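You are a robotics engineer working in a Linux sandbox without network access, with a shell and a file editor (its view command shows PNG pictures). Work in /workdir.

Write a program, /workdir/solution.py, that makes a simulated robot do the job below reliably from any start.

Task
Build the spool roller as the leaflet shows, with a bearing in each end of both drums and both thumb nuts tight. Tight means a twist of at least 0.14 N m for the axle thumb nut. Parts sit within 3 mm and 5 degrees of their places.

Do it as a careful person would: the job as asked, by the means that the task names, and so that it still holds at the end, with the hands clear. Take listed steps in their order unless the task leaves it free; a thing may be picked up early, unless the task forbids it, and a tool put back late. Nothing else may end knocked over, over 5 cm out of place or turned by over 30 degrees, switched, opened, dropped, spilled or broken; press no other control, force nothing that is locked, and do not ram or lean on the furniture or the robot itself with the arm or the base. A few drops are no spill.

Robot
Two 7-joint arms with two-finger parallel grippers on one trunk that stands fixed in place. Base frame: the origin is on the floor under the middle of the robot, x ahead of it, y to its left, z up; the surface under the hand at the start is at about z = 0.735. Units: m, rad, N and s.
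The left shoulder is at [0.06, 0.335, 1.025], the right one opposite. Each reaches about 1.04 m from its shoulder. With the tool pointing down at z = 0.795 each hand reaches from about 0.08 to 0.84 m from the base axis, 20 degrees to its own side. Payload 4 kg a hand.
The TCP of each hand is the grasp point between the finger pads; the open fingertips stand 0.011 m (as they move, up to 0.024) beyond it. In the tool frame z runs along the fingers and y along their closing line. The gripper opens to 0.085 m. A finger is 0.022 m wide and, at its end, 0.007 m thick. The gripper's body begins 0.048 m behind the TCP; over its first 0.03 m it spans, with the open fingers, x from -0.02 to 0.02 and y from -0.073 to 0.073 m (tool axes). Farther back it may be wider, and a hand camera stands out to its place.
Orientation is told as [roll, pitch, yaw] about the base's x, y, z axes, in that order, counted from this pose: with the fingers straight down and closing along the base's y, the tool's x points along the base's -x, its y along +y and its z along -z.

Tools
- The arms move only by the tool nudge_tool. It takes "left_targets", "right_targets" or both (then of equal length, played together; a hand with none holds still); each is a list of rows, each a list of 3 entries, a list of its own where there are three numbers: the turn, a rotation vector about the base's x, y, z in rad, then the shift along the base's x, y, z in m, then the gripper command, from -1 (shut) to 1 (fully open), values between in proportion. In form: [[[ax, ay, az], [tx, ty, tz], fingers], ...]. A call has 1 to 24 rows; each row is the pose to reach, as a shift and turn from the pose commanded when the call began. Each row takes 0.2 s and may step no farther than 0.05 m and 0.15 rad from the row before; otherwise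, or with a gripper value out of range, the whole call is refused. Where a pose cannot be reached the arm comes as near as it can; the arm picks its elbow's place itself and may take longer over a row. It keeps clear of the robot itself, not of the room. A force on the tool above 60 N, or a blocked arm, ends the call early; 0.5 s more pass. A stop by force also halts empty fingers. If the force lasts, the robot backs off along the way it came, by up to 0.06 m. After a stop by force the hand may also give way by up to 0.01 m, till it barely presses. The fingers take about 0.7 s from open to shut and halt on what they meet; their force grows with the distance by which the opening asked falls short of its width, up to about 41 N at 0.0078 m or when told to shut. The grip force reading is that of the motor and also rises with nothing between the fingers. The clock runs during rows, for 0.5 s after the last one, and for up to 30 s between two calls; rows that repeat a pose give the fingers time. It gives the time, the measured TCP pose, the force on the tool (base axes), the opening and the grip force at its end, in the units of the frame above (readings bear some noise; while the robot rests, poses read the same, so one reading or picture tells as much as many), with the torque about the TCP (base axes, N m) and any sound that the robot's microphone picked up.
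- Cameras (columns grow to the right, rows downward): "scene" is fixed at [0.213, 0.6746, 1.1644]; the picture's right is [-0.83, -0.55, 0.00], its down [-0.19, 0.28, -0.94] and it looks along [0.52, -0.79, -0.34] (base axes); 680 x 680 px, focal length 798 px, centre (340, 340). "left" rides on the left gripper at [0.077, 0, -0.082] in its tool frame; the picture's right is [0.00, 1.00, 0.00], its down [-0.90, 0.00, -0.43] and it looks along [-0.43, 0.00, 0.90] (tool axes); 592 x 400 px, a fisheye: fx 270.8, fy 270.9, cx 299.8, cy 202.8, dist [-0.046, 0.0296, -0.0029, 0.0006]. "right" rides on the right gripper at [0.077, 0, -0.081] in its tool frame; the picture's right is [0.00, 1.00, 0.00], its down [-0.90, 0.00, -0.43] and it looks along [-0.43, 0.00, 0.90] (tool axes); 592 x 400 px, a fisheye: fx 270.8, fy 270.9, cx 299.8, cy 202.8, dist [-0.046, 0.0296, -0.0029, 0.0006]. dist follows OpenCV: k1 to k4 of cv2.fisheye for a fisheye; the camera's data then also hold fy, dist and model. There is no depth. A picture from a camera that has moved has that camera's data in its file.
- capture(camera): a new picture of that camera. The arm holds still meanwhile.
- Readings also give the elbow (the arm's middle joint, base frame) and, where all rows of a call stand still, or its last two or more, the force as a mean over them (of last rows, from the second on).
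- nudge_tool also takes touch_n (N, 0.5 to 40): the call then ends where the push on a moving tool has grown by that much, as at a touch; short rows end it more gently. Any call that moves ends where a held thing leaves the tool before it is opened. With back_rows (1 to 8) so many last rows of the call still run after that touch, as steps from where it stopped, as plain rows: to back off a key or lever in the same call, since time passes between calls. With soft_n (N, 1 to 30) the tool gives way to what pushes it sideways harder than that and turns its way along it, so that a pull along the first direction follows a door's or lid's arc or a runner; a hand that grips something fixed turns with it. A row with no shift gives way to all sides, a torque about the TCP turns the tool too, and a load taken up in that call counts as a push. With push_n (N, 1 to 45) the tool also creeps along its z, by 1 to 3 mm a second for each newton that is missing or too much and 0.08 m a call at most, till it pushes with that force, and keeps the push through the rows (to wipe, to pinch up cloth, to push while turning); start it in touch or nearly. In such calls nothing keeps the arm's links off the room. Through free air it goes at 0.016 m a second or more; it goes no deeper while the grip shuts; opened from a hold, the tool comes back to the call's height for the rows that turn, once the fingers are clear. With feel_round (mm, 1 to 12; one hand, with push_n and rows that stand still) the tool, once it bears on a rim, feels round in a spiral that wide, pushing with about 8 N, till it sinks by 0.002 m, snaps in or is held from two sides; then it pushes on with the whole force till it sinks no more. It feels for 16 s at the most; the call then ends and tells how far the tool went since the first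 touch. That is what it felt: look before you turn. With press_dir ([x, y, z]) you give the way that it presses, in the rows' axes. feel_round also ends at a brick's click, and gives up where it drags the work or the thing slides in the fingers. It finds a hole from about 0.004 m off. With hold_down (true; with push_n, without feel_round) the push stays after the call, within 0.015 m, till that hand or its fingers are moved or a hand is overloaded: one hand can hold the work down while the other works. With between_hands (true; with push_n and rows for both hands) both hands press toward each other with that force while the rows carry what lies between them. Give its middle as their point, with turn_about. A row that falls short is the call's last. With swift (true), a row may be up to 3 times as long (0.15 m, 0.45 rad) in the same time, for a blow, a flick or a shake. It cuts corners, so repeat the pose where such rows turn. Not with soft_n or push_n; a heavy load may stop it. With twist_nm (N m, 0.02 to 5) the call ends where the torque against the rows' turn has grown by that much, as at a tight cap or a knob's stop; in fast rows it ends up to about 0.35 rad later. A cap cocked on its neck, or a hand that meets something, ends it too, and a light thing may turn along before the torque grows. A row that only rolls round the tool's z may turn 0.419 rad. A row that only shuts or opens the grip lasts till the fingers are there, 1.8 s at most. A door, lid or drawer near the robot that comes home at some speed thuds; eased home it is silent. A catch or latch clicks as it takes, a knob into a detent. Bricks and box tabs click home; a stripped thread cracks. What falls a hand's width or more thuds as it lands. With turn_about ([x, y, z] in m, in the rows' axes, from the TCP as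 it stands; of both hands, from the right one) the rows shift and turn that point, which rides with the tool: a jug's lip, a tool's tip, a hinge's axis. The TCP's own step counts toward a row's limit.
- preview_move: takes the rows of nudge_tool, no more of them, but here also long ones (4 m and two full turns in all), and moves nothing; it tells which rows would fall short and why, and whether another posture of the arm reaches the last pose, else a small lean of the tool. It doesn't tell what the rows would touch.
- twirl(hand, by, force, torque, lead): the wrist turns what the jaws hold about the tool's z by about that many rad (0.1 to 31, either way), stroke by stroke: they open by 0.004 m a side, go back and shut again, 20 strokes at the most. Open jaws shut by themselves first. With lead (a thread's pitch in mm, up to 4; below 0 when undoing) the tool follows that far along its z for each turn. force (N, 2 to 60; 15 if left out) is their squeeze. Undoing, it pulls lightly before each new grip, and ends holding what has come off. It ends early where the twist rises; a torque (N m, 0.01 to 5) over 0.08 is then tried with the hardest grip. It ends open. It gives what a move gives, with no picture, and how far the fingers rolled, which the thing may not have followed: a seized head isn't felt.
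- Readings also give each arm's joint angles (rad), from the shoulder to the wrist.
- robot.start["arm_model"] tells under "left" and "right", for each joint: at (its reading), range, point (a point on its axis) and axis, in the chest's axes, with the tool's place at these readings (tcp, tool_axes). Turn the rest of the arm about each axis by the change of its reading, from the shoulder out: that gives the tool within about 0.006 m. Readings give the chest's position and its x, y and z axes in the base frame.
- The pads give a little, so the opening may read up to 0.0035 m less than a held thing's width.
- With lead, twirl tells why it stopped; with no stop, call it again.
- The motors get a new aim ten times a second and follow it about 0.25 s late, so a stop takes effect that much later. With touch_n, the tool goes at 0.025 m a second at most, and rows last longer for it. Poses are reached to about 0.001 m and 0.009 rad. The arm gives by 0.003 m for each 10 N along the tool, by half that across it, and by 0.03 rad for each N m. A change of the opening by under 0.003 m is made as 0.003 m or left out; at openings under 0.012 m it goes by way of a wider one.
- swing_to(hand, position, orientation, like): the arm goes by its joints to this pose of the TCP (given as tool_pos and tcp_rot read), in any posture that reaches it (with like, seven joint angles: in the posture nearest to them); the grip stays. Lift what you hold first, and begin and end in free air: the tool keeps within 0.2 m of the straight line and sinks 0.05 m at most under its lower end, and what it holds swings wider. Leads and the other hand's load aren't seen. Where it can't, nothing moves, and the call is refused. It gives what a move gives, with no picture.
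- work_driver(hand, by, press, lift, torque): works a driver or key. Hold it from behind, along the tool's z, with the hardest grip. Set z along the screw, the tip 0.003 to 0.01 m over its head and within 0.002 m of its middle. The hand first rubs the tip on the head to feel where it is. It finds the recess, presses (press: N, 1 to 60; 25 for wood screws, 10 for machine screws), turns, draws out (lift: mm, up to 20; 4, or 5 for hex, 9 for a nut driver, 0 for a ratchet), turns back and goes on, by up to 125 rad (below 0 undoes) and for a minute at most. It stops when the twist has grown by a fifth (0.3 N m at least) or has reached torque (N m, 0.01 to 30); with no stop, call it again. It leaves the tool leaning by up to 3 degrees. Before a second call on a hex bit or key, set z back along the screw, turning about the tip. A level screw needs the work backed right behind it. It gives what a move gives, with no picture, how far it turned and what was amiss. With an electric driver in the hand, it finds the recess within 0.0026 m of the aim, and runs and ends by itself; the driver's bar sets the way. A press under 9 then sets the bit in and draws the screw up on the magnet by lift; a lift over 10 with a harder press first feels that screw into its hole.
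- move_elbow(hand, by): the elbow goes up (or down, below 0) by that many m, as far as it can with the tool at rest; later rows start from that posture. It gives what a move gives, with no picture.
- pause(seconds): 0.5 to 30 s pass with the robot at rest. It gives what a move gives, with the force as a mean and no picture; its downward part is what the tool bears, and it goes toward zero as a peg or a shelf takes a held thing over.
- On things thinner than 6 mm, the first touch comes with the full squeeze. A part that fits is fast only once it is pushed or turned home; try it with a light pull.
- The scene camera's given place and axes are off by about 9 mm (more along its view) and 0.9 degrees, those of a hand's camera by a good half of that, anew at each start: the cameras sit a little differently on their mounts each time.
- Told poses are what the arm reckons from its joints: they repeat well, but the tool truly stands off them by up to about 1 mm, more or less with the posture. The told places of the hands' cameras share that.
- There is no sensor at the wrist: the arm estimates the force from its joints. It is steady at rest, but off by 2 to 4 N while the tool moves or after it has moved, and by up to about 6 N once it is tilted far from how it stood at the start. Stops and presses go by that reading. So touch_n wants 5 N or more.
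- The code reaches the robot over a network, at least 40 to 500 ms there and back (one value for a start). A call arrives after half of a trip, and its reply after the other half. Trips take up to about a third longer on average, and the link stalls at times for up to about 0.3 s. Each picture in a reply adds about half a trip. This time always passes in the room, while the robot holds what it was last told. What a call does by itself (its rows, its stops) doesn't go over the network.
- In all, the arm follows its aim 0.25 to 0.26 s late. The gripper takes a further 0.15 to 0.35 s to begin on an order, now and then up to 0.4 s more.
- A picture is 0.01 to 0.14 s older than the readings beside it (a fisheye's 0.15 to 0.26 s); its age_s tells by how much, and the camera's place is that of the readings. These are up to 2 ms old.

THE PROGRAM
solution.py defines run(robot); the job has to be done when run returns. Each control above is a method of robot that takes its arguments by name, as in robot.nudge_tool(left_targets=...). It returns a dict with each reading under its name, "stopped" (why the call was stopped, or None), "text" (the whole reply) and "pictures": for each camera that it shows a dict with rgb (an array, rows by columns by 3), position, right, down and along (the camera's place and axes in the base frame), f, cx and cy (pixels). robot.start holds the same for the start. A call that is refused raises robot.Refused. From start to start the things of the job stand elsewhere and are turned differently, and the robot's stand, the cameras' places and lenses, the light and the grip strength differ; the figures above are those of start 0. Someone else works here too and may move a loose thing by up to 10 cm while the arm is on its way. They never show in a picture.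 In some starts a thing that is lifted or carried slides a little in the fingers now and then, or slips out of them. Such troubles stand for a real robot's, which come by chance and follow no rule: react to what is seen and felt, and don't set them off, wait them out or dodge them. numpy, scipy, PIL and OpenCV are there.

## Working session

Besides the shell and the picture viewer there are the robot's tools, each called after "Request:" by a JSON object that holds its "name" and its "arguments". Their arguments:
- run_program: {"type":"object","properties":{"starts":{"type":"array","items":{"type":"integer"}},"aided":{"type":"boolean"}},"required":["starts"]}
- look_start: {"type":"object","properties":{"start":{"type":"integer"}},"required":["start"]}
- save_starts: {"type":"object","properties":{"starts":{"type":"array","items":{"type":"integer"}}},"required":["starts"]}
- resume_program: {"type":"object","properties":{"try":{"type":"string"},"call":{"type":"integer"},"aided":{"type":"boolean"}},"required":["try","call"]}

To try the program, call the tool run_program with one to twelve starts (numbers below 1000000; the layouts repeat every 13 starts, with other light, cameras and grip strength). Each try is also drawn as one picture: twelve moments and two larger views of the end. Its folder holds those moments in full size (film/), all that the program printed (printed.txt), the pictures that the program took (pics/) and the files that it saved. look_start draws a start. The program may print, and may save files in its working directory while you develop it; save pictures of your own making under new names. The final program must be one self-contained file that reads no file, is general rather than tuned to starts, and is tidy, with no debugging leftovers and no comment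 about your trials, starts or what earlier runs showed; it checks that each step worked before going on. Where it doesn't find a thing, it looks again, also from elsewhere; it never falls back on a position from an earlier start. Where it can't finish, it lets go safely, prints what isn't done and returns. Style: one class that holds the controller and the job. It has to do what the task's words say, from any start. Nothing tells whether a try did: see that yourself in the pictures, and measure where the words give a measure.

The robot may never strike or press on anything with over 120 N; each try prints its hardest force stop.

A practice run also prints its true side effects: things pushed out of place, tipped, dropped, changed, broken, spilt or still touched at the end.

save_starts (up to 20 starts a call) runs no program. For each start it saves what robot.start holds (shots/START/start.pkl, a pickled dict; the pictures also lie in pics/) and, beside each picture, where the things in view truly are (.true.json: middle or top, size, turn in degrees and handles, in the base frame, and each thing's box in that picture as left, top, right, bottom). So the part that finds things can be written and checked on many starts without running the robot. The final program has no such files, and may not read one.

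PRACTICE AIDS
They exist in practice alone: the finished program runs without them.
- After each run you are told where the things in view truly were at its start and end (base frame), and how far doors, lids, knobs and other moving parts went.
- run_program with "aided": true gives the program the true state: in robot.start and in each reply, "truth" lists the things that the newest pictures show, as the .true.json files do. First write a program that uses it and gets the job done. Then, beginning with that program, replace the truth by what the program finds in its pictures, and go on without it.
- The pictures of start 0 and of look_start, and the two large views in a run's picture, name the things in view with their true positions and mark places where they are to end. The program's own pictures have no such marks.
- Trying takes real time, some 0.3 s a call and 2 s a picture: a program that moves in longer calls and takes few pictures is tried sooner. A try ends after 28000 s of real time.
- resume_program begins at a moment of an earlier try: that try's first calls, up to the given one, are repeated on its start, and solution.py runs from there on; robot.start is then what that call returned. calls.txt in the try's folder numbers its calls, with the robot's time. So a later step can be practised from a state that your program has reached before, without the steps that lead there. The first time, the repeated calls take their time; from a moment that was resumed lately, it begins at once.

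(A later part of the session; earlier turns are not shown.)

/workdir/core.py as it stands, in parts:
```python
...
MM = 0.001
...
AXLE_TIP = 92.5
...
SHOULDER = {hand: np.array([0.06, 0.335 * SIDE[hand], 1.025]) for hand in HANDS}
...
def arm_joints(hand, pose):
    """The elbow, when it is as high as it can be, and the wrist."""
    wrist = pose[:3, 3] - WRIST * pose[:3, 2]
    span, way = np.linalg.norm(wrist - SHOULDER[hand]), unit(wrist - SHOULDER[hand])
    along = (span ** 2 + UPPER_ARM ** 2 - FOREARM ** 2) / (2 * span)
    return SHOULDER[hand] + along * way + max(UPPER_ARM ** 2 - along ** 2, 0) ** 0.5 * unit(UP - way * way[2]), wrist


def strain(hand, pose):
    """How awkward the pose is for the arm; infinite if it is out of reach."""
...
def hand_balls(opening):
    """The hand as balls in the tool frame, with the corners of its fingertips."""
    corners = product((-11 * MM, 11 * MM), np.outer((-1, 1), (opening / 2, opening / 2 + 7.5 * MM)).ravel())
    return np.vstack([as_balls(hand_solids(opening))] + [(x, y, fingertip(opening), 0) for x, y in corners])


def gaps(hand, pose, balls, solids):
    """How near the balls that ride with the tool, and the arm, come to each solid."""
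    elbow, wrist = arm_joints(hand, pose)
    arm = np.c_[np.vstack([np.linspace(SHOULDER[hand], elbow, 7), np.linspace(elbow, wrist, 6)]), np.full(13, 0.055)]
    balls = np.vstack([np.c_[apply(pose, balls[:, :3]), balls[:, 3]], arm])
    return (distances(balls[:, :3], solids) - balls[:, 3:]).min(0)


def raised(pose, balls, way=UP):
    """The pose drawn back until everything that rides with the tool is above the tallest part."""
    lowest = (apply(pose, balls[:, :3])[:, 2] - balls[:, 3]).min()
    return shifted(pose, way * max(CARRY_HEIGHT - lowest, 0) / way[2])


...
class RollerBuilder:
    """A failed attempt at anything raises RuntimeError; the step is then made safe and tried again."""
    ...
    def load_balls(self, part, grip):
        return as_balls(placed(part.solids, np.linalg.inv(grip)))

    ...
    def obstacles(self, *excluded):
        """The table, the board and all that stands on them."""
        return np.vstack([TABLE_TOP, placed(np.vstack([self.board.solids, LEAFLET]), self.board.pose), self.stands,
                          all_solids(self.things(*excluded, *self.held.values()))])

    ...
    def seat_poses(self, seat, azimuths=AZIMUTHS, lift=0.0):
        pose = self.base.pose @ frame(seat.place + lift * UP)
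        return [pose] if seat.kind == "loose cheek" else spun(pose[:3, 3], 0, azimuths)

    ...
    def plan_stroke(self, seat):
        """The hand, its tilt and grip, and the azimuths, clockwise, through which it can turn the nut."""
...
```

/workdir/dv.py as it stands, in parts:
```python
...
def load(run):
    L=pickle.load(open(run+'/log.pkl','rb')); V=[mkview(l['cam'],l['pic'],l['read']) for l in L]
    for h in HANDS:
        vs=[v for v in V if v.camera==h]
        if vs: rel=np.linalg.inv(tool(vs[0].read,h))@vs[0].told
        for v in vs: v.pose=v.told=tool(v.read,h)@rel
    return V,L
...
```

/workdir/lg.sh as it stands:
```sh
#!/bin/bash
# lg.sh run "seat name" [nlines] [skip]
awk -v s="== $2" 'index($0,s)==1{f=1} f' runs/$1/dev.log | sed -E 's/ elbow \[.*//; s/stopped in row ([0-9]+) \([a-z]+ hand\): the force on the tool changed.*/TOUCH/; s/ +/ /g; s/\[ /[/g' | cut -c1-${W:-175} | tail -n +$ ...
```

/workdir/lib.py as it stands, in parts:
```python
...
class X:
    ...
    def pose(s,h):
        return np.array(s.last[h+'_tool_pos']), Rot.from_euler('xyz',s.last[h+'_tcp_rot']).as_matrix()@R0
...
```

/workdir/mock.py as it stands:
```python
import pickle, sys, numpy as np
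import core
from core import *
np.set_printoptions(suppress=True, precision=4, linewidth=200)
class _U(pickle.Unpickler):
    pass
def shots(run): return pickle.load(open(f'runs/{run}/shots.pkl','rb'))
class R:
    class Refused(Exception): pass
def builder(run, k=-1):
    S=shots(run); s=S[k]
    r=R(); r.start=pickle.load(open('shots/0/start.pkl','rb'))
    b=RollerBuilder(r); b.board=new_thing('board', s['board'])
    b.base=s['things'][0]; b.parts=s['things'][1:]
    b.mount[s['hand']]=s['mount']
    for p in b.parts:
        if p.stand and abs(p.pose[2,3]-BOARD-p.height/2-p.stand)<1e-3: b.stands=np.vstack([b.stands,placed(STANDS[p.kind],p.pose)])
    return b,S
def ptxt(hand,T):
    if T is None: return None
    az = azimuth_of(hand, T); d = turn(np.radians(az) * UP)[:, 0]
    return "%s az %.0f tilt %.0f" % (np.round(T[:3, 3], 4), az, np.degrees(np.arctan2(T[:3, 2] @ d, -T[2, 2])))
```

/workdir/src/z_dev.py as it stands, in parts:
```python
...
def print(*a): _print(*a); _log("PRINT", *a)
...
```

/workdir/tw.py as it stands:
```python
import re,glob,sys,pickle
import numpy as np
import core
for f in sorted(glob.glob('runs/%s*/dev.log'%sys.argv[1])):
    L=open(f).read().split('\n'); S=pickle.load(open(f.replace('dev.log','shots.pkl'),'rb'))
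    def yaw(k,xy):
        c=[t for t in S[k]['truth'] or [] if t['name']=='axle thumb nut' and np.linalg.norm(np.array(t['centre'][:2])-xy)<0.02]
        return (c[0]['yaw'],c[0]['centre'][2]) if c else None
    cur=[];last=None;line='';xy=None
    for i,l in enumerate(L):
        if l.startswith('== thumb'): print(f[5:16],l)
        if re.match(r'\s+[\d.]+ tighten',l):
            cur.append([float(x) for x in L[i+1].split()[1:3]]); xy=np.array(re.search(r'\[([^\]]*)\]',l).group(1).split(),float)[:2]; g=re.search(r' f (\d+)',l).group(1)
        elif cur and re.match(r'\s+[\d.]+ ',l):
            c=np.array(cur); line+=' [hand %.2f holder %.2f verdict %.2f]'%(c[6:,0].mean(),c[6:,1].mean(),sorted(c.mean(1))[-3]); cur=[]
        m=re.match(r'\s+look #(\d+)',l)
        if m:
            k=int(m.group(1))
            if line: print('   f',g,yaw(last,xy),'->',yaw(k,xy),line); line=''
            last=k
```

Request:
{"name": "run_program", "arguments": {"starts": [101,102,103,104,105,106,107,108], "aided": true}}

```text
start 101: the program ran to its end; ended at 1094 s after 612 calls; force stops 0; side effects: none; picture: runs/030_start101/film.png
truly, at the start (base frame, m): drum bearing middle [0.635, 0.155, 0.756], turned -90.0 degrees; roller drum middle [0.723, 0.305, 0.783], turned -168.0 degrees; drum bearing middle [0.655, 0.215, 0.756], turned -90.0 degrees; drum bearing middle [0.635, -0.115, 0.756], turned -90.0 degrees; roller drum middle [0.682, -0.231, 0.783], turned -74.0 degrees; drum bearing middle [0.655, -0.175, 0.756], turned -90.0 degrees; loose cheek middle [0.786, 0.02, 0.758], turned -90.0 degrees; axle thumb nut middle [0.736, 0.125, 0.753], turned 102.0 degrees; axle thumb nut middle [0.584, -0.108, 0.753], turned 162.0 degrees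; axle cheek middle [0.666, 0.02, 0.794], turned -90.0 degrees; spool roller kit board middle [0.705, 0.02, 0.746], turned -90.0 degrees
truly, at the end (base frame, m): roller drum middle [0.67, 0.07, 0.791], turned -168.0 degrees; roller drum middle [0.669, -0.031, 0.791], turned -75.0 degrees; loose cheek middle [0.666, 0.02, 0.832], turned -91.0 degrees; axle thumb nut middle [0.669, -0.03, 0.844], turned -154.0 degrees; axle thumb nut middle [0.67, 0.07, 0.844], turned -47.0 degrees; axle cheek middle [0.665, 0.02, 0.794], turned -91.0 degrees; spool roller kit board middle [0.705, 0.02, 0.746], turned -90.0 degrees
lower bearing 1: in place
lower bearing 2: in place
drum 1: in place
drum 2: in place
upper bearing 1: in place
upper bearing 2: in place
loose cheek: in place
thumb nut 1: in place
thumb nut 2: the nut is no longer where it was
thumb nut 2: in place
The spool roller is built.

start 102: the program ran to its end; ended at 871 s after 516 calls; force stops 0; side effects: none; picture: runs/030_start102/film.png
truly, at the start (base frame, m): drum bearing middle [0.585, 0.105, 0.756], turned -90.0 degrees; roller drum middle [0.712, 0.248, 0.783], turned -8.0 degrees; drum bearing middle [0.605, 0.165, 0.756], turned -90.0 degrees; drum bearing middle [0.585, -0.165, 0.756], turned -90.0 degrees; roller drum middle [0.753, -0.202, 0.783], turned -67.0 degrees; drum bearing middle [0.605, -0.225, 0.756], turned -90.0 degrees; loose cheek middle [0.736, -0.03, 0.758], turned -90.0 degrees; axle thumb nut middle [0.537, 0.017, 0.753], turned -125.0 degrees; axle thumb nut middle [0.673, -0.066, 0.753], turned -27.0 degrees; axle cheek middle [0.616, -0.03, 0.794], turned -90.0 degrees; spool roller kit board middle [0.655, -0.03, 0.746], turned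 -90.0 degrees
truly, at the end (base frame, m): roller drum middle [0.62, 0.02, 0.791], turned -9.0 degrees; roller drum middle [0.62, -0.08, 0.791], turned -69.0 degrees; loose cheek middle [0.616, -0.029, 0.832], turned -90.0 degrees; axle thumb nut middle [0.62, 0.021, 0.844], turned 6.0 degrees; axle thumb nut middle [0.62, -0.079, 0.844], turned 112.0 degrees; axle cheek middle [0.616, -0.029, 0.794], turned -90.0 degrees; spool roller kit board middle [0.655, -0.03, 0.746], turned -90.0 degrees
lower bearing 1: in place
lower bearing 2: in place
drum 1: in place
drum 2: in place
upper bearing 1: in place
upper bearing 2: in place
loose cheek: in place
thumb nut 1: in place
thumb nut 2: in place
The spool roller is built.

start 103: the program ran to its end; ended at 1144 s after 550 calls; force stops 0; side effects: none; picture: runs/030_start103/film.png
truly, at the start (base frame, m): drum bearing middle [0.635, 0.155, 0.756], turned -90.0 degrees; roller drum middle [0.814, 0.18, 0.783], turned 11.0 degrees; drum bearing middle [0.655, 0.215, 0.756], turned -90.0 degrees; drum bearing middle [0.635, -0.115, 0.756], turned -90.0 degrees; roller drum middle [0.602, -0.26, 0.783], turned -59.0 degrees; drum bearing middle [0.655, -0.175, 0.756], turned -90.0 degrees; loose cheek middle [0.786, 0.02, 0.758], turned -90.0 degrees; axle thumb nut middle [0.575, 0.184, 0.753], turned -144.0 degrees; axle thumb nut middle [0.596, -0.049, 0.753], turned -39.0 degrees; axle cheek middle [0.666, 0.02, 0.794], turned -90.0 degrees; spool roller kit board middle [0.705, 0.02, 0.746], turned -90.0 degrees
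truly, at the end (base frame, m): roller drum middle [0.67, 0.069, 0.791], turned 9.0 degrees; roller drum middle [0.668, -0.03, 0.791], turned -58.0 degrees; loose cheek middle [0.665, 0.02, 0.832], turned -91.0 degrees; axle thumb nut middle [0.67, 0.07, 0.844], turned -25.0 degrees; axle thumb nut middle [0.668, -0.03, 0.844], turned 162.0 degrees; axle cheek middle [0.665, 0.02, 0.794], turned -91.0 degrees; spool roller kit board middle [0.705, 0.02, 0.746], turned -90.0 degrees
lower bearing 1: in place
lower bearing 2: in place
drum 1: in place
drum 2: in place
upper bearing 1: in place
upper bearing 2: in place
loose cheek: in place
thumb nut 1: in place
thumb nut 2: in place
The spool roller is built.

start 104: the program ran to its end; ended at 1037 s after 586 calls; force stops 0; side effects: none; picture: runs/030_start104/film.png
truly, at the start (base frame, m): drum bearing middle [0.635, 0.155, 0.756], turned -90.0 degrees; roller drum middle [0.652, 0.312, 0.783], turned 19.0 degrees; drum bearing middle [0.655, 0.215, 0.756], turned -90.0 degrees; drum bearing middle [0.635, -0.115, 0.756], turned -90.0 degrees; roller drum middle [0.782, -0.252, 0.783], turned 103.0 degrees; drum bearing middle [0.655, -0.175, 0.756], turned -90.0 degrees; loose cheek middle [0.786, 0.02, 0.758], turned -90.0 degrees; axle thumb nut middle [0.593, 0.132, 0.753], turned 152.0 degrees; axle thumb nut middle [0.546, -0.08, 0.747], turned -108.0 degrees; axle cheek middle [0.666, 0.02, 0.794], turned -90.0 degrees; spool roller kit board middle [0.705, 0.02, 0.746], turned -90.0 degrees
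truly, at the end (base frame, m): roller drum middle [0.67, 0.071, 0.791], turned 20.0 degrees; roller drum middle [0.668, -0.029, 0.791], turned 100.0 degrees; loose cheek middle [0.665, 0.021, 0.832], turned -91.0 degrees; axle thumb nut middle [0.67, 0.071, 0.844], turned -87.0 degrees; axle thumb nut middle [0.669, -0.029, 0.844], turned 8.0 degrees; axle cheek middle [0.665, 0.021, 0.794], turned -91.0 degrees; spool roller kit board middle [0.705, 0.02, 0.746], turned -90.0 degrees
lower bearing 1: in place
lower bearing 2: in place
drum 1: in place
drum 2: in place
upper bearing 1: in place
upper bearing 2: in place
loose cheek: in place
thumb nut 1: in place
thumb nut 2: in place
The spool roller is built.

start 105: the program ran to its end; ended at 1074 s after 571 calls; force stops 0; side effects: none; picture: runs/030_start105/film.png
truly, at the start (base frame, m): drum bearing middle [0.635, 0.155, 0.756], turned -90.0 degrees; roller drum middle [0.713, 0.207, 0.783], turned -113.0 degrees; drum bearing middle [0.655, 0.215, 0.756], turned -90.0 degrees; drum bearing middle [0.635, -0.115, 0.756], turned -90.0 degrees; roller drum middle [0.706, -0.254, 0.783], turned -140.0 degrees; drum bearing middle [0.655, -0.175, 0.756], turned -90.0 degrees; loose cheek middle [0.786, 0.02, 0.758], turned -90.0 degrees; axle thumb nut middle [0.546, 0.097, 0.746], turned 113.0 degrees; axle thumb nut middle [0.591, -0.098, 0.753], turned -4.0 degrees; axle cheek middle [0.666, 0.02, 0.794], turned -90.0 degrees; spool roller kit board middle [0.705, 0.02, 0.746], turned -90.0 degrees
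truly, at the end (base frame, m): roller drum middle [0.671, 0.068, 0.791], turned -117.0 degrees; roller drum middle [0.668, -0.031, 0.791], turned -141.0 degrees; loose cheek middle [0.666, 0.019, 0.832], turned -92.0 degrees; axle thumb nut middle [0.668, -0.032, 0.844], turned -111.0 degrees; axle thumb nut middle [0.671, 0.068, 0.844], turned 146.0 degrees; axle cheek middle [0.666, 0.019, 0.794], turned -92.0 degrees; spool roller kit board middle [0.705, 0.02, 0.746], turned -90.0 degrees
lower bearing 1: in place
lower bearing 2: in place
drum 1: in place
drum 2: in place
upper bearing 1: in place
upper bearing 2: in place
loose cheek: in place
thumb nut 1: in place
thumb nut 2: in place
The spool roller is built.

start 106: the program ran to its end; ended at 1042 s after 542 calls; force stops 0; side effects: none; picture: runs/030_start106/film.png
truly, at the start (base frame, m): drum bearing middle [0.635, 0.155, 0.756], turned -90.0 degrees; roller drum middle [0.702, 0.287, 0.783], turned -9.0 degrees; drum bearing middle [0.655, 0.215, 0.756], turned -90.0 degrees; drum bearing middle [0.635, -0.115, 0.756], turned -90.0 degrees; roller drum middle [0.648, -0.244, 0.783], turned 167.0 degrees; drum bearing middle [0.655, -0.175, 0.756], turned -90.0 degrees; loose cheek middle [0.786, 0.02, 0.758], turned -90.0 degrees; axle thumb nut middle [0.674, 0.161, 0.753], turned 25.0 degrees; axle thumb nut middle [0.547, -0.037, 0.746], turned 120.0 degrees; axle cheek middle [0.666, 0.02, 0.794], turned -90.0 degrees; spool roller kit board middle [0.705, 0.02, 0.746], turned -90.0 degrees
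truly, at the end (base frame, m): roller drum middle [0.674, 0.071, 0.791], turned -8.0 degrees; roller drum middle [0.665, -0.028, 0.791], turned 164.0 degrees; loose cheek middle [0.665, 0.022, 0.832], turned -95.0 degrees; axle thumb nut middle [0.674, 0.071, 0.844], turned 141.0 degrees; axle thumb nut middle [0.665, -0.028, 0.844], turned -103.0 degrees; axle cheek middle [0.665, 0.022, 0.794], turned -95.0 degrees; spool roller kit board middle [0.705, 0.02, 0.746], turned -90.0 degrees
lower bearing 1: in place
lower bearing 2: in place
drum 1: in place
drum 2: in place
upper bearing 1: in place
upper bearing 2: in place
loose cheek: in place
thumb nut 1: in place
thumb nut 2: in place
The spool roller is built.

start 107: the program ran to its end; ended at 1069 s after 550 calls; force stops 0; side effects: none; picture: runs/030_start107/film.png
truly, at the start (base frame, m): drum bearing middle [0.635, 0.155, 0.756], turned -90.0 degrees; roller drum middle [0.696, 0.287, 0.783], turned 135.0 degrees; drum bearing middle [0.655, 0.215, 0.756], turned -90.0 degrees; drum bearing middle [0.635, -0.115, 0.756], turned -90.0 degrees; roller drum middle [0.776, -0.23, 0.783], turned 25.0 degrees; drum bearing middle [0.655, -0.175, 0.756], turned -90.0 degrees; loose cheek middle [0.786, 0.02, 0.758], turned -90.0 degrees; axle thumb nut middle [0.547, 0.131, 0.746], turned -82.0 degrees; axle thumb nut middle [0.578, -0.107, 0.753], turned 141.0 degrees; axle cheek middle [0.666, 0.02, 0.794], turned -90.0 degrees; spool roller kit board middle [0.705, 0.02, 0.746], turned -90.0 degrees
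truly, at the end (base frame, m): roller drum middle [0.671, 0.068, 0.791], turned 132.0 degrees; roller drum middle [0.669, -0.032, 0.791], turned 27.0 degrees; loose cheek middle [0.666, 0.019, 0.832], turned -91.0 degrees; axle thumb nut middle [0.669, -0.032, 0.844], turned 35.0 degrees; axle thumb nut middle [0.671, 0.068, 0.844], turned -68.0 degrees; axle cheek middle [0.666, 0.018, 0.794], turned -91.0 degrees; spool roller kit board middle [0.705, 0.02, 0.746], turned -90.0 degrees
lower bearing 1: in place
lower bearing 2: in place
drum 1: in place
drum 2: in place
upper bearing 1: in place
upper bearing 2: in place
loose cheek: in place
thumb nut 1: in place
thumb nut 2: in place
The spool roller is built.

start 108: the program ran to its end; ended at 1198 s after 723 calls; force stops 0; side effects: none; picture: runs/030_start108/film.png
truly, at the start (base frame, m): drum bearing middle [0.765, -0.205, 0.756], turned 90.0 degrees; roller drum middle [0.59, -0.293, 0.783], turned -139.0 degrees; drum bearing middle [0.745, -0.265, 0.756], turned 90.0 degrees; drum bearing middle [0.765, 0.065, 0.756], turned 90.0 degrees; roller drum middle [0.62, 0.125, 0.783], turned -31.0 degrees; drum bearing middle [0.745, 0.125, 0.756], turned 90.0 degrees; loose cheek middle [0.614, -0.07, 0.758], turned 90.0 degrees; axle thumb nut middle [0.842, -0.205, 0.753], turned -102.0 degrees; axle thumb nut middle [0.69, 0.052, 0.753], turned 90.0 degrees; leaflet middle [0.44, -0.07, 0.868], turned 90.0 degrees
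truly, at the end (base frame, m): roller drum middle [0.73, -0.119, 0.791], turned -141.0 degrees; roller drum middle [0.733, -0.02, 0.791], turned -33.0 degrees; loose cheek middle [0.736, -0.07, 0.832], turned 89.0 degrees; axle thumb nut middle [0.733, -0.02, 0.844], turned -44.0 degrees; axle thumb nut middle [0.73, -0.12, 0.844], turned -168.0 degrees; leaflet middle [0.44, -0.07, 0.868], turned 90.0 degrees; spool roller kit board middle [0.695, -0.07, 0.746], turned 90.0 degrees; axle cheek middle [0.736, -0.07, 0.794], turned 89.0 degrees
lower bearing 1: in place
lower bearing 2: in place
drum 1: in place
drum 2: in place
upper bearing 1: in place
upper bearing 2: in place
loose cheek: in place
thumb nut 1: the nut can't be brought to its place in this grip
thumb nut 1: in place
thumb nut 2: in place
The spool roller is built.
```

```bash
cd /workdir; W=175 ./lg.sh 030_start106 "thumb nut 2" 400 | tail -75 | grep -vE "^ ?look" | cut -c1-170
```

```text
 measure axle cheek match 0.61 at [0.6709 0.0202 0.7495] lean 0.0 yaw -93.8 moved [0.4 0.9 0. ] [0. 0. -2.9] TRUE err [1. -0.6 0. ] tilt 0 yaw -94.0
 967.4 regrip_nu r [0.6673 -0.0297 0.8662] az -91 tilt -0 err [-0.4 0. 1. ] 0.009 w 36.1 f 0 F [0.5, 0.0, 0.9] Tz 0.06 
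 971.5 regrip_nu r [0.6673 -0.0291 0.8645] az 107 tilt -0 err [-0.4 0.6 -0.7] 0.006 w 36.1 f 0 F [1.1, 0.7, 0.7] Tz 0.20 
 972.8 set_finge r [0.6674 -0.0294 0.8655] az 107 tilt 0 err [-0.3 0.3 0.3] 0.005 w 24.7 f 44 F [1.1, 1.3, 0.9] Tz 0.20 
 973.7 regrip_nu r [0.6692 -0.0294 0.8656] az 107 tilt 0 err [-1. 0.5 0.4] 0.006 w 24.7 f 44 F [-0.8, 0.8, 1.1] Tz 0.23 
 974.6 tighten r [0.6685 -0.0293 0.8655] az 104 tilt -0 err [-1.7 0.6 0.3] 0.015 w 24.7 f 44 F [-3.0, 0.7, 0.7] Tz 0.50 
 twists 0.27 0.45
 975.5 tighten r [0.6684 -0.0295 0.8655] az 101 tilt -0 err [-1.8 0.4 0.3] 0.016 w 24.3 f 43 F [-2.7, 0.2, 0.5] Tz 0.40 
 twists 0.17 0.44
 976.4 tighten r [0.6686 -0.0301 0.8658] az 98 tilt -0 err [-1.6 -0.2 0.6] 0.013 w 24.3 f 44 F [-3.5, -0.3, -0.1] Tz 0.41 
 twists 0.18 0.42
 977.4 tighten r [0.6685 -0.0305 0.8658] az 95 tilt -0 err [-1.7 -0.6 0.6] 0.010 w 23.9 f 43 F [-2.8, -0.7, 0.5] Tz 0.45 
 twists 0.22 0.36
 978.3 tighten r [0.6683 -0.0303 0.8658] az 92 tilt -0 err [-1.9 -0.4 0.6] 0.016 w 23.9 f 43 F [-3.7, -0.4, 0.4] Tz 0.59 
 twists 0.36 0.46
 979.2 tighten r [0.6679 -0.0297 0.8656] az 90 tilt -0 err [-2.3 0.2 0.4] 0.023 w 23.9 f 44 F [-4.8, -0.9, 1.2] Tz 0.63 
 twists 0.40 0.56
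 980.2 tighten r [0.6674 -0.0295 0.8656] az 87 tilt -0 err [-2.8 0.4 0.4] 0.022 w 24.3 f 44 F [-5.6, -1.4, 1.0] Tz 0.77 
 twists 0.54 0.64
 981.1 tighten r [0.6673 -0.0297 0.8656] az 84 tilt -0 err [-2.9 0.2 0.4] 0.027 w 24.3 f 44 F [-6.1, -1.7, 1.7] Tz 0.61 
 twists 0.38 0.71
 982.0 tighten r [0.6676 -0.0298 0.8657] az 81 tilt -1 err [-2.6 0.1 0.5] 0.025 w 24.7 f 43 F [-7.1, -3.1, 1.7] Tz 0.56 
 twists 0.33 0.71
 982.9 tighten r [0.6672 -0.0294 0.8656] az 77 tilt -0 err [-3. 0.5 0.4] 0.019 w 24.7 f 43 F [-5.4, -1.3, 1.5] Tz 0.64 
 twists 0.41 0.65
 983.8 tighten r [0.6678 -0.0298 0.8656] az 75 tilt -0 err [-2.4 0.1 0.4] 0.021 w 24.7 f 44 F [-5.3, -1.8, 1.8] Tz 0.64 
 twists 0.41 0.59
 984.7 tighten r [0.6678 -0.0293 0.8656] az 71 tilt -0 err [-2.4 0.6 0.4] 0.016 w 24.7 f 44 F [-4.0, -1.0, 2.1] Tz 0.38 
 twists 0.15 0.53
 986.9 set_finge r [0.6676 -0.0294 0.8655] az 71 tilt -0 err [-2.6 0.5 0.3] 0.014 w 36.5 f 0 F [0.7, -0.5, 1.1] Tz 0.01 
 987.8 regrip_nu r [0.6676 -0.0294 0.8656] az 71 tilt -0 err [-2.6 0.5 0.4] 0.014 w 36.5 f 0 F [0.7, -0.5, 1.2] Tz 0.02 
 989.1 regrip_nu r [0.67 -0.03 0.8654] az 107 tilt -0 err [-0.2 -0.1 0.2] 0.008 w 36.5 f 0 F [-1.1, 0.2, 0.8] Tz 0.11 
 990.6 set_finge r [0.6697 -0.0304 0.8657] az 107 tilt -0 err [-0.5 -0.5 0.5] 0.007 w 24.7 f 44 F [-2.4, -1.3, 1.7] Tz 0.10 
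 991.5 regrip_nu r [0.6697 -0.0304 0.8657] az 107 tilt -0 err [-0.5 -0.5 0.5] 0.007 w 24.7 f 44 F [-2.3, -1.5, 1.7] Tz 0.11 
 992.5 tighten r [0.6681 -0.0297 0.8658] az 104 tilt -0 err [-2.1 0.2 0.6] 0.016 w 24.7 f 44 F [-4.0, -2.1, 3.1] Tz 0.35 
 twists 0.24 0.16
 993.4 tighten r [0.6683 -0.0302 0.8657] az 102 tilt -0 err [-1.9 -0.3 0.5] 0.020 w 24.7 f 44 F [-3.4, -2.8, 3.1] Tz 0.34 
 twists 0.23 0.21
 994.3 tighten r [0.6684 -0.0297 0.8657] az 98 tilt -0 err [-1.8 0.2 0.5] 0.017 w 24.3 f 44 F [-3.3, -1.9, 3.0] Tz 0.35 
 twists 0.24 0.28
 995.2 tighten r [0.6682 -0.0298 0.8656] az 95 tilt -0 err [-2. 0.1 0.4] 0.017 w 24.3 f 44 F [-1.7, -1.7, 2.0] Tz 0.32 
 twists 0.21 0.22
 996.1 tighten r [0.6682 -0.0293 0.8657] az 93 tilt -0 err [-2. 0.6 0.5] 0.021 w 23.9 f 44 F [-3.1, -2.6, 2.5] Tz 0.42 
 twists 0.31 0.32
 997.0 tighten r [0.6675 -0.0286 0.8657] az 90 tilt -0 err [-2.7 1.3 0.5] 0.022 w 23.9 f 44 F [-3.5, -0.9, 1.3] Tz 0.54 
 twists 0.43 0.40
 998.0 tighten r [0.6672 -0.0284 0.8657] az 87 tilt -0 err [-3. 1.5 0.5] 0.028 w 24.3 f 44 F [-2.4, -1.1, 1.5] Tz 0.68 
 twists 0.57 0.47
 998.9 tighten r [0.6666 -0.0284 0.8658] az 84 tilt -0 err [-3.6 1.5 0.6] 0.034 w 24.3 f 44 F [-3.1, -0.7, 1.6] Tz 0.69 
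 twists 0.58 0.55
 999.8 tighten r [0.6663 -0.028 0.8657] az 81 tilt -1 err [-3.9 1.9 0.5] 0.025 w 24.3 f 44 F [-3.8, -0.7, 1.1] Tz 0.64 
 twists 0.53 0.59
 1000.7 tighten r [0.6665 -0.0281 0.8657] az 78 tilt -0 err [-3.7 1.8 0.5] 0.029 w 24.7 f 44 F [-3.8, 0.5, 0.7] Tz 0.52 
 twists 0.41 0.52
 1001.6 tighten r [0.6664 -0.0279 0.8656] az 75 tilt -0 err [-3.8 2. 0.4] 0.027 w 24.7 f 44 F [-3.8, -0.3, 0.7] Tz 0.45 
 twists 0.34 0.47
 1002.7 tighten r [0.6666 -0.028 0.8656] az 71 tilt -0 err [-3.6 1.9 0.4] 0.018 w 24.7 f 44 F [-3.9, -0.4, 1.4] Tz 0.33 
 twists 0.22 0.31
 1005.0 set_finge r [0.6663 -0.0281 0.8656] az 72 tilt -0 err [-3.9 1.8 0.4] 0.023 w 36.5 f 0 F [0.2, 0.7, 0.4] Tz 0.06 
 1006.4 rise r [0.6695 -0.0301 0.8828] az 71 tilt -0 err [-0.7 -0.2 -0.1] 0.006 w 36.5 f 0 F [-1.0, 0.1, 1.1] Tz -0.08 
 1007.7 set_finge l [0.6666 0.0781 0.7928] az -45 tilt 50 err [0.5 0.8 0.3] 0.002 w 56.2 f 0 F [0.6, 0.9, -0.3] Tz 0.10 
 1013.9 rise l [0.5914 0.1526 0.8813] az -44 tilt 50 err [0.3 0.3 -0.1] 0.004 w 56.2 f 0 F [0.3, 1.6, 0.7] Tz -0.04 
 1017.5 go r [0.5999 -0.4087 0.8899] az 10 tilt 15 err [-0.1 1.3 -0.1] 0.008 w 40.3 f 0 F [-0.8, -1.1, 1.4] Tz 0.11 
 1019.6 go l [0.5781 0.127 0.8947] az -60 tilt 37 err [0.4 0.9 0.3] 0.003 w 56.2 f 0 F [1.1, 2.7, 0.7] Tz -0.05 
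 roller axle cheek match 0.86 at [0.6693 0.0224 0.7495] lean 0.0 yaw -95.1 TRUE err [0.4 0.7 0. ] tilt 0 yaw -95.0
 seat True nut match 0.82 at [0.6648 -0.0275 0.8434] lean 0.0 yaw -95.1 moved [-0.1 -0.1 -0.1] [0. 0. -0.] TRUE err [-0.2 0.5 -0.6] tilt 0 yaw -103.0
PRINT thumb nut 2: in place
 1024.3 go l [0.5995 0.4086 0.8907] az -10 tilt 15 err [-0.5 -1.4 0.7] 0.008 w 56.2 f 0 F [-2.3, -0.2, -0.9] Tz -0.04 
 UNWIND left [0.15, 0.588, 0.532, 1.698, 2.543, -0.757, -2.286]
 1027.4 unwind l [0.5493 0.2847 1.1605] az -10 tilt 15 err [0.4 -1.4 -0. ] 0.004 w 56.2 f 0 F [-2.2, -0.6, -0.9] Tz 0.03 
 UNWOUND [0.4699 0.3 1.1497] az 0 tilt 0 [0.019, 0.236, -0.068, 1.255, 0.016, 1.651, -0.089] None
 1041.4 go l [0.6002 0.4098 0.8911] az -10 tilt 15 err [0.2 -0.2 1.1] 0.005 w 56.2 f 0 F [0.2, 0.1, -0.8] Tz -0.01 
PRINT The spool roller is built.
END 1041.4 cpu 80.808728889
```

View /workdir/start0/pics/000_scene.png

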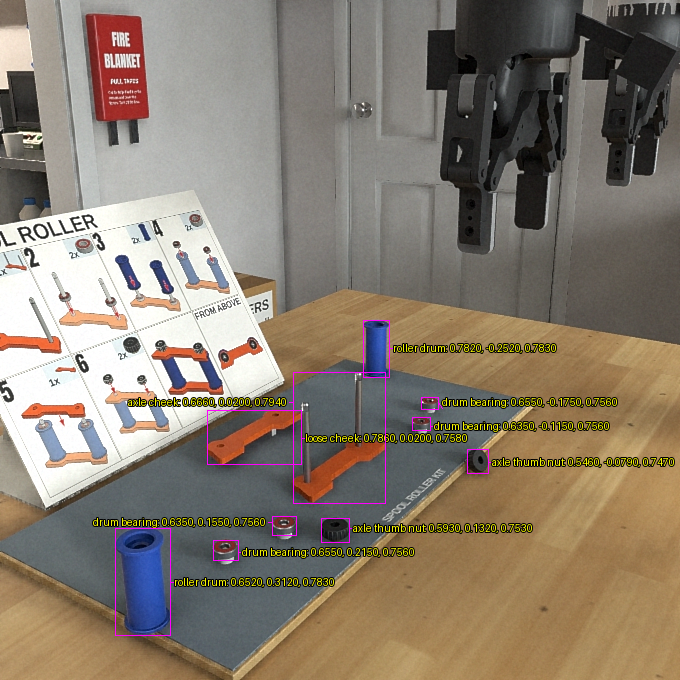

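```bash
cd /workdir && grep -n "no longer" -B7 -A3 runs/030_start101/dev.log | sed -E 's/ elbow.*//; s/ +/ /g' | cut -c1-175; echo; grep -n "can't be brought" -B22 -A3 runs/030_start108/dev.log | sed -E 's/ elbow.*//; s/ +/ /g' | cut -c1-175; python tw.py 2>/dev/null | tail -9
```

```text
561- 769.4 go r [0.5008 0.0409 0.883 ] az 45 tilt 0 err [0.5 0.3 0.5] 0.004 w 40.8 f 0 F [0.0, 1.1, 1.6] Tz -0.06 
562- look #62 right (pick)
563- measure nut match 0.90 at [0.5 0.0414 0.742 ] lean 0.0 yaw 45.0 moved [-0.3 0.7 0. ] [-0. -0. -0.] TRUE err [0. 1.4 0. ] tilt 0 yaw 103.0
564- 771.6 pick r [0.4998 0.0406 0.8827] az 45 tilt 0 err [-0.2 -0.8 -0.3] 0.006 w 40.8 f 0 F [0.2, 0.8, 0.4] Tz -0.11 
565- 775.7 approach r [0.4996 0.0408 0.7972] az 45 tilt 0 err [-0.4 -0.6 -1.1] 0.006 w 40.8 f 0 F [-2.0, 2.2, 1.5] Tz -0.04 
566- look #63 right (pick)
567- MISSED nut match 0.00 at [0.5 0.0414 0.742 ] lean 0.0 yaw 45.0 moved [0. 0. 0.] [0. 0. 0.] TRUE err [ -2. -60.6 0. ] tilt 0 yaw 96.0
568:PRINT thumb nut 2: the nut is no longer where it was
569- 781.2 rise r [0.4996 0.0405 0.8822] az 45 tilt 0 err [-0.4 -0.9 -0.3] 0.008 w 40.8 f 0 F [-0.9, 0.7, 0.5] Tz -0.04 
570- 784.5 go r [ 0.6 -0.4106 0.8897] az 10 tilt 15 err [ 0. -0.6 -0.3] 0.006 w 40.8 f 0 F [-0.7, 1.2, 1.7] Tz -0.43 
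571- 787.4 go l [0.4904 0.0188 0.8969] az -0 tilt 37 err [-0. -0.6 0.3] 0.006 w 40.0 f 0 F [1.6, 1.8, -0.6] Tz -0.14 

293- look #48 right (watch)
294- adopt nut match 0.89 at [0.6184 0.0391 0.753 ] lean 0.0 yaw -1.6 TRUE err [-0.6 0.1 0. ] tilt 0 yaw 90.0
295- plan 0.0s to lean 0 nut right cost 4.64 [0.6184 0.0391 0.7742] az 30 tilt 0 point [ 0. 0. 19.]
296- 450.0 go r [0.6179 0.0396 0.8823] az 30 tilt 0 err [-0.5 0.5 -0.2] 0.004 w 40.5 f 0 F [-0.9, -1.9, 1.1] Tz 0.22 
297- look #49 right (pick)
298- measure nut match 0.89 at [0.619 0.04 0.753] lean 0.0 yaw 30.0 moved [0.6 0.9 0. ] [-0. 0. -0.] TRUE err [0. 1. 0.] tilt 0 yaw 90.0
299- 452.1 pick r [0.6188 0.0401 0.8825] az 30 tilt 0 err [-0.2 0.1 0.2] 0.003 w 40.5 f 0 F [-1.0, -1.5, 1.5] Tz 0.13 
300- 455.7 approach r [0.6191 0.0397 0.8091] az 30 tilt 0 err [ 0.1 -0.3 -0.2] 0.004 w 40.5 f 0 F [1.4, -0.8, 1.5] Tz 0.27 
301- look #50 right (pick)
302- measure nut match 0.85 at [0.6191 0.04 0.753 ] lean 0.0 yaw 30.0 moved [ 0.1 -0. 0. ] [-0. -0. -0.] TRUE err [0.1 1. 0. ] tilt 0 yaw 90.0
303- 457.8 pick r [0.6192 0.0398 0.8095] az 30 tilt 0 err [ 0.1 -0.2 0.2] 0.004 w 40.5 f 0 F [1.3, -0.8, 1.7] Tz 0.27 
304- 459.8 approach r [0.6191 0.0395 0.7739] az 30 tilt 0 err [-0. -0.5 -0.4] 0.004 w 40.5 f 0 F [-1.6, -0.6, 1.1] Tz 0.35 
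305- 461.0 set_finge r [0.6192 0.0396 0.7743] az 30 tilt 1 err [ 0.1 -0.4 0. ] 0.009 w 24.8 f 23 F [-1.4, -0.7, 0.5] Tz 0.30 
306- 466.2 rise r [0.6194 0.0397 0.8886] az 30 tilt -0 err [ 0.3 -0.3 0.3] 0.005 w 24.8 f 23 F [0.6, -2.7, -1.8] Tz 0.10 
307- 470.2 go r [ 0.6002 -0.4097 0.8898] az 10 tilt 15 err [ 0.2 0.3 -0.2] 0.006 w 24.8 f 23 F [-1.4, 1.2, 0.8] Tz 0.19 
308- 473.7 go l [0.6473 0.0635 0.8817] az -45 tilt 50 err [-0.6 -0. -1.3] 0.005 w 55.9 f 0 F [4.0, -2.7, 0.8] Tz 0.04 
309- look #51 left (steady)
310- measure axle cheek match 0.75 at [ 0.7308 -0.0693 0.7495] lean 0.0 yaw 90.0 moved [-0.2 0.2 -0. ] [ 0. 0. -0.1] TRUE err [-0.2 -0.3 -0. ] tilt 0 yaw 90.0
311- 481.5 steady l [0.6482 0.0645 0.8839] az -45 tilt 50 err [0.3 0.7 0.9] 0.007 w 55.9 f 0 F [2.7, -3.5, 1.1] Tz 0.04 
312- 487.8 approach l [ 0.7252 -0.0128 0.7932] az -46 tilt 50 err [0.8 0. 1. ] 0.008 w 55.9 f 0 F [2.7, -3.5, 0.8] Tz 0.14 
313- 489.2 set_finge l [ 0.7244 -0.0127 0.7934] az -45 tilt 50 err [0. 0.1 1.2] 0.009 w 29.2 f 23 F [3.8, -4.3, 0.8] Tz 0.13 
314- 490.0 steady l [ 0.7244 -0.0127 0.7934] az -45 tilt 50 err [0.7 0.3 1.2] 0.009 w 29.2 f 23 F [3.7, -4.3, 0.9] Tz 0.12 
315:PRINT thumb nut 1: the nut can't be brought to its place in this grip
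316- 491.2 set_finge l [ 0.7244 -0.0127 0.7933] az -45 tilt 50 err [0.7 0.3 1.1] 0.009 w 56.4 f 0 F [3.6, -4.2, 0.8] Tz 0.14 
317- 497.4 rise l [0.6488 0.0626 0.8822] az -46 tilt 50 err [-0.1 0.6 1. ] 0.008 w 56.4 f 0 F [3.4, -3.6, -1.1] Tz 0.09 
318- 500.7 go l [0.6011 0.4094 0.891 ] az -10 tilt 15 err [ 1.1 -0.6 1. ] 0.007 w 56.4 f 0 F [1.3, -1.4, -1.1] Tz 0.17 
```

```bash
cd /workdir && grep -E "stroke|twists" runs/030_start108/dev.log | awk '/stroke/{print; next} {printf "%s/%s ", $2,$3}' | cut -c1-900; echo; cat > t42.py <<'EOF'
from mock import *
st=pickle.load(open('runs/030_start108/state_thumb_nut_1.pkl','rb'))
b=RollerBuilder.__new__(RollerBuilder); b.__dict__.update(st)
S=shots('030_start108'); s=S[51]
b.base=s['things'][0]; b.parts=s['things'][1:]
seat=[x for x in b.seats if not x.done][0]
nut=max(b.parts,key=lambda p:p.pose[2,3]); b.held['right']=nut
stroke=b.plan_stroke(seat); print(stroke.hand,stroke.tilt,np.round(stroke.azimuths))
print(nut.grip)
goals=b.seat_poses(seat, stroke.azimuths, (AXLE_TIP + 7) * MM - seat.place[2])
balls=np.vstack([hand_balls(0.0244),hand_balls(0.0364),b.load_balls(nut,nut.grip)])
for g,a in zip(goals,stroke.azimuths):
    for name,grip in (('real',nut.grip),('plan',stroke.grip)):
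        p=g@grip; r=raised(p,balls)
        print(name,round(a),'%.4f %.4f'%tuple(np.linalg.norm(arm_joints('right',q)[1]-SHOULDER['right']) for q in (p,r)),'%.1f'%strain('right',r),'gap %.1f'%(1e3*gaps('right',p,balls[:-len(b.load_balls(nut,nut.grip))],b.obstacles(nut)).min()),end=' | ')
    print()
EOF
python t42.py | head -16; cat tw.py
```

```text
    stroke right 0 168 -132
    stroke right 0 168 -132
-0.09/0.03 -0.16/0.04 -0.32/0.05 -0.13/0.03 -0.22/-0.00 -0.18/-0.02 -0.17/-0.05 0.07/0.00 -0.04/0.01 -0.04/0.03 0.21/0.01 -0.13/-0.02 0.05/-0.01 0.06/0.01 -0.02/0.02 0.10/0.04 -0.07/0.11 -0.06/0.10 0.04/0.09 0.07/0.12 -0.07/0.03 0.12/0.02 0.06/0.01 0.21/0.01 0.16/-0.00 0.23/-0.00 0.25/0.01 0.20/0.01 0.14/-0.00 0.12/-0.00 0.19/-0.01 -0.02/-0.00 -0.21/0.00 -0.05/0.00 0.04/0.00 0.03/0.00 0.17/0.00 0.11/0.00 -0.11/0.00 0.05/0.01 0.00/0.00 0.03/0.01 0.00/0.00 0.01/-0.01 0.13/0.03 0.17/0.03 0.25/0.03 -0.01/0.06 0.01/0.07 0.13/0.07 0.04/0.11 0.13/0.07 -0.09/-0.01 -0.04/-0.03 0.02/0.01 -0.12/-0.01 -0.15/0.01 -0.07/-0.02 0.11/0.10 0.17/0.19 0.14/0.11 -0.01/0.13 -0.05/0.18 -0.02/0.13 -0.14/0.08 -0.18/0.09 -0.20/0.11 0.09/0.15 0.18/0.23 0.05/0.24 0.03/0.15 0.01/0.17 0.20/0.10 0.33/0.21 0.20/0.24 0.14/0.22 0.04/0.21 0.04/0.15 0.08/0.09 0.37/0.14 0.35/0.26 0.30/0.27 0.26/0.20 0.15/0.26     stroke lef
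0.01/0.03 -0.12/0.02 -0.07/0.01 -0.04/0.02 -0.15/0.08 -0.13/0.02 0.09/0.04 0.03/0.06 -0.12/-0.02 -0.22/0.05 -0.08/0.10 -0.29/0.15 0.11/0.03 0.05/0.06 0.01/0.04 0.03/0.04 0.19/0.04 0.20/0.04 0.14/0.04 0.05/0.04 0.11/0.02 0.02/0.01 0.08/0.02 -0.09/0.04 -0.16/0.04 -0.12/0.03 0.00/0.08 -0.03/0.07 -0.08/0.10 -0.05/0.14 0.17/-0.00 -0.01/-0.00 0.18/-0.02 -0.06/0.01 -0.05/0.01 -0.10/0.00 -0.08/0.01 -0.01/-0.00 -0.10/0.03 -0.03/0.00 0.00/0.00 0.13/0.00 0.06/0.01 0.02/0.02 -0.14/0.05 -0.03/0.03 -0.19/0.01 -0.25/0.01 -0.13/0.01 -0.06/0.03 -0.25/-0.08 0.03/0.08 -0.13/0.08 -0.12/-0.01 0.02/0.03 0.03/0.05 0.00/0.02 0.21/0.09 -0.09/0.17 0.17/0.02 -0.05/-0.01 0.13/-0.07 0.05/0.10 0.13/0.17 0.22/0.21 0.31/0.21 0.30/0.19 0.27/0.16 0.11/0.12 0.18/0.08 -0.09/0.07 0.12/0.04 0.01/0.09 0.17/0.05 0.16/0.06 0.35/0.11 0.32/0.22 0.36/0.21 0.24/0.23 0.20/0.23 0.01/0.21 0.08/0.17 -0.10/0.17 

right 0 [ 168.  158.  148.  138.  128.  118.  108.   98.   88.   78.   68.   58.   48.   38.   28.   18.    8.   -2.  -12.  -22.  -32.  -42.  -52.  -62.  -72.  -82.  -92. -102. -112. -122. -132.]
[[ 1.     -0.      0.009  -0.0002]
 [-0.     -1.      0.     -0.0004]
 [ 0.009  -0.     -1.      0.0213]
 [ 0.      0.      0.      1.    ]]
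real 168 0.7241 0.7282 inf gap 10.2 | plan 168 0.7214 0.7255 4.5 gap 10.2 | 
real 158 0.7239 0.7280 inf gap 10.2 | plan 158 0.7214 0.7255 4.1 gap 10.2 | 
real 148 0.7236 0.7277 inf gap 10.2 | plan 148 0.7214 0.7255 3.8 gap 10.2 | 
real 138 0.7232 0.7273 inf gap 10.2 | plan 138 0.7214 0.7255 3.5 gap 10.2 | 
real 128 0.7228 0.7269 3.3 gap 10.2 | plan 128 0.7214 0.7255 3.2 gap 10.2 | 
real 118 0.7223 0.7264 3.0 gap 10.2 | plan 118 0.7214 0.7255 3.0 gap 10.2 | 
real 108 0.7218 0.7259 2.7 gap 10.2 | plan 108 0.7214 0.7255 2.7 gap 10.2 | 
real 98 0.7213 0.7254 2.5 gap 10.2 | plan 98 0.7214 0.7255 2.5 gap 10.2 | 
real 88 0.7208 0.7249 2.3 gap 10.2 | plan 88 0.7214 0.7255 2.3 gap 10.3 | 
real 78 0.7203 0.7244 2.1 gap 10.2 | plan 78 0.7214 0.7255 2.2 gap 10.3 | 
real 68 0.7199 0.7240 1.9 gap 10.2 | plan 68 0.7214 0.7255 2.0 gap 10.2 | 
import re,glob,sys,pickle
import numpy as np
import core
for f in sorted(glob.glob('runs/%s*/dev.log'%sys.argv[1])):
    L=open(f).read().split('\n'); S=pickle.load(open(f.replace('dev.log','shots.pkl'),'rb'))
    def yaw(k,xy):
        c=[t for t in S[k]['truth'] or [] if t['name']=='axle thumb nut' and np.linalg.norm(np.array(t['centre'][:2])-xy)<0.02]
        return (c[0]['yaw'],c[0]['centre'][2]) if c else None
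    cur=[];last=None;line='';xy=None
    for i,l in enumerate(L):
        if l.startswith('== thumb'): print(f[5:16],l)
        if re.match(r'\s+[\d.]+ tighten',l):
            cur.append([float(x) for x in L[i+1].split()[1:3]]); xy=np.array(re.search(r'\[([^\]]*)\]',l).group(1).split(),float)[:2]; g=re.search(r' f (\d+)',l).group(1)
        elif cur and re.match(r'\s+[\d.]+ ',l):
            c=np.array(cur); line+=' [hand %.2f holder %.2f verdict %.2f]'%(c[6:,0].mean(),c[6:,1].mean(),sorted(c.mean(1))[-3]); cur=[]
        m=re.match(r'\s+look #(\d+)',l)
        if m:
            k=int(m.group(1))
            if line: print('   f',g,yaw(last,xy),'->',yaw(k,xy),line); line=''
            last=k
```

```bash
cd /workdir && python tw.py 030 | cut -c1-190 | awk '/==/{print; next} {l=$0} /verdict 0\.(1[5-9]|[2-9])/{print}' | head -50; for r in runs/0{12,14,17,18,21,30}_*; do grep -E "set_finge.* w 2[0-9]\.. f [1-9]" $r/dev.log | sed -E 's/.* f ([0-9]+).*/\1/' | sort -n | awk '{a[NR]=$1} END{printf "%s ", a[int(NR/2)+1]}'; done
```

```text
030_start10 == thumb nut 1
   f 39 (-46.0, 0.844) -> (-46.0, 0.844)  [hand 0.36 holder 0.33 verdict 0.38] [hand 0.30 holder 0.34 verdict 0.33]
030_start10 == thumb nut 2
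   f 38 (-154.0, 0.844) -> (-154.0, 0.844)  [hand 0.20 holder 0.19 verdict 0.35] [hand 0.17 holder 0.24 verdict 0.42]
030_start10 == thumb nut 1
   f 24 (5.0, 0.844) -> (6.0, 0.844)  [hand 0.09 holder 0.20 verdict 0.17] [hand 0.22 holder 0.13 verdict 0.20]
030_start10 == thumb nut 2
   f 24 (113.0, 0.844) -> (112.0, 0.844)  [hand 0.29 holder 0.23 verdict 0.41] [hand 0.22 holder 0.26 verdict 0.31]
030_start10 == thumb nut 1
   f 39 (-24.0, 0.844) -> (-24.0, 0.844)  [hand 0.10 holder 0.27 verdict 0.33] [hand 0.32 holder 0.33 verdict 0.38]
030_start10 == thumb nut 2
   f 38 (163.0, 0.844) -> (162.0, 0.844)  [hand 0.39 holder 0.25 verdict 0.36] [hand 0.33 holder 0.40 verdict 0.39]
030_start10 == thumb nut 1
   f 31 (-87.0, 0.844) -> (-87.0, 0.844)  [hand 0.09 holder 0.24 verdict 0.27] [hand 0.18 holder 0.37 verdict 0.34]
030_start10 == thumb nut 2
   f 31 (7.0, 0.844) -> (8.0, 0.844)  [hand 0.16 holder 0.13 verdict 0.15] [hand 0.36 holder 0.11 verdict 0.27]
030_start10 == thumb nut 1
   f 26 (145.0, 0.844) -> (147.0, 0.844)  [hand 0.11 holder 0.07 verdict 0.18] [hand 0.08 holder 0.16 verdict 0.21]
030_start10 == thumb nut 2
   f 27 (-112.0, 0.844) -> (-111.0, 0.844)  [hand 0.11 holder 0.08 verdict 0.12] [hand 0.47 holder 0.30 verdict 0.43]
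030_start10 == thumb nut 1
   f 44 (143.0, 0.844) -> (145.0, 0.844)  [hand 0.11 holder 0.29 verdict 0.26] [hand 0.40 holder 0.45 verdict 0.58]
030_start10 == thumb nut 2
   f 44 (-101.0, 0.844) -> (-103.0, 0.844)  [hand 0.37 holder 0.64 verdict 0.53] [hand 0.44 holder 0.48 verdict 0.52]
030_start10 == thumb nut 1
   f 31 (-69.0, 0.844) -> (-67.0, 0.844)  [hand 0.05 holder 0.14 verdict 0.16] [hand 0.12 holder 0.26 verdict 0.29]
030_start10 == thumb nut 2
   f 31 (36.0, 0.844) -> (35.0, 0.844)  [hand 0.45 holder 0.36 verdict 0.46] [hand 0.17 holder 0.42 verdict 0.33]
030_start10 == thumb nut 1
   f 23 (-168.0, 0.844) -> (-167.0, 0.844)  [hand 0.03 holder 0.18 verdict 0.12] [hand 0.25 holder 0.20 verdict 0.27]
030_start10 == thumb nut 2
   f 23 (-45.0, 0.844) -> (-44.0, 0.844)  [hand 0.18 holder 0.14 verdict 0.22] [hand 0.13 holder 0.20 verdict 0.23]
      21 30 43 25 21 28 35 43 28 38 43 43 24 33 32 28 44 41 39 24 39 32 27 44 31 23 grep: runs/012_start26/dev.log: No such file or directory
grep: runs/012_start27/dev.log: No such file or directory
grep: runs/012_start30/dev.log: No such file or directory
grep: runs/012_start32/dev.log: No such file or directory
grep: runs/012_start33/dev.log: No such file or directory
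grep: runs/012_start37/dev.log: No such file or directory
```

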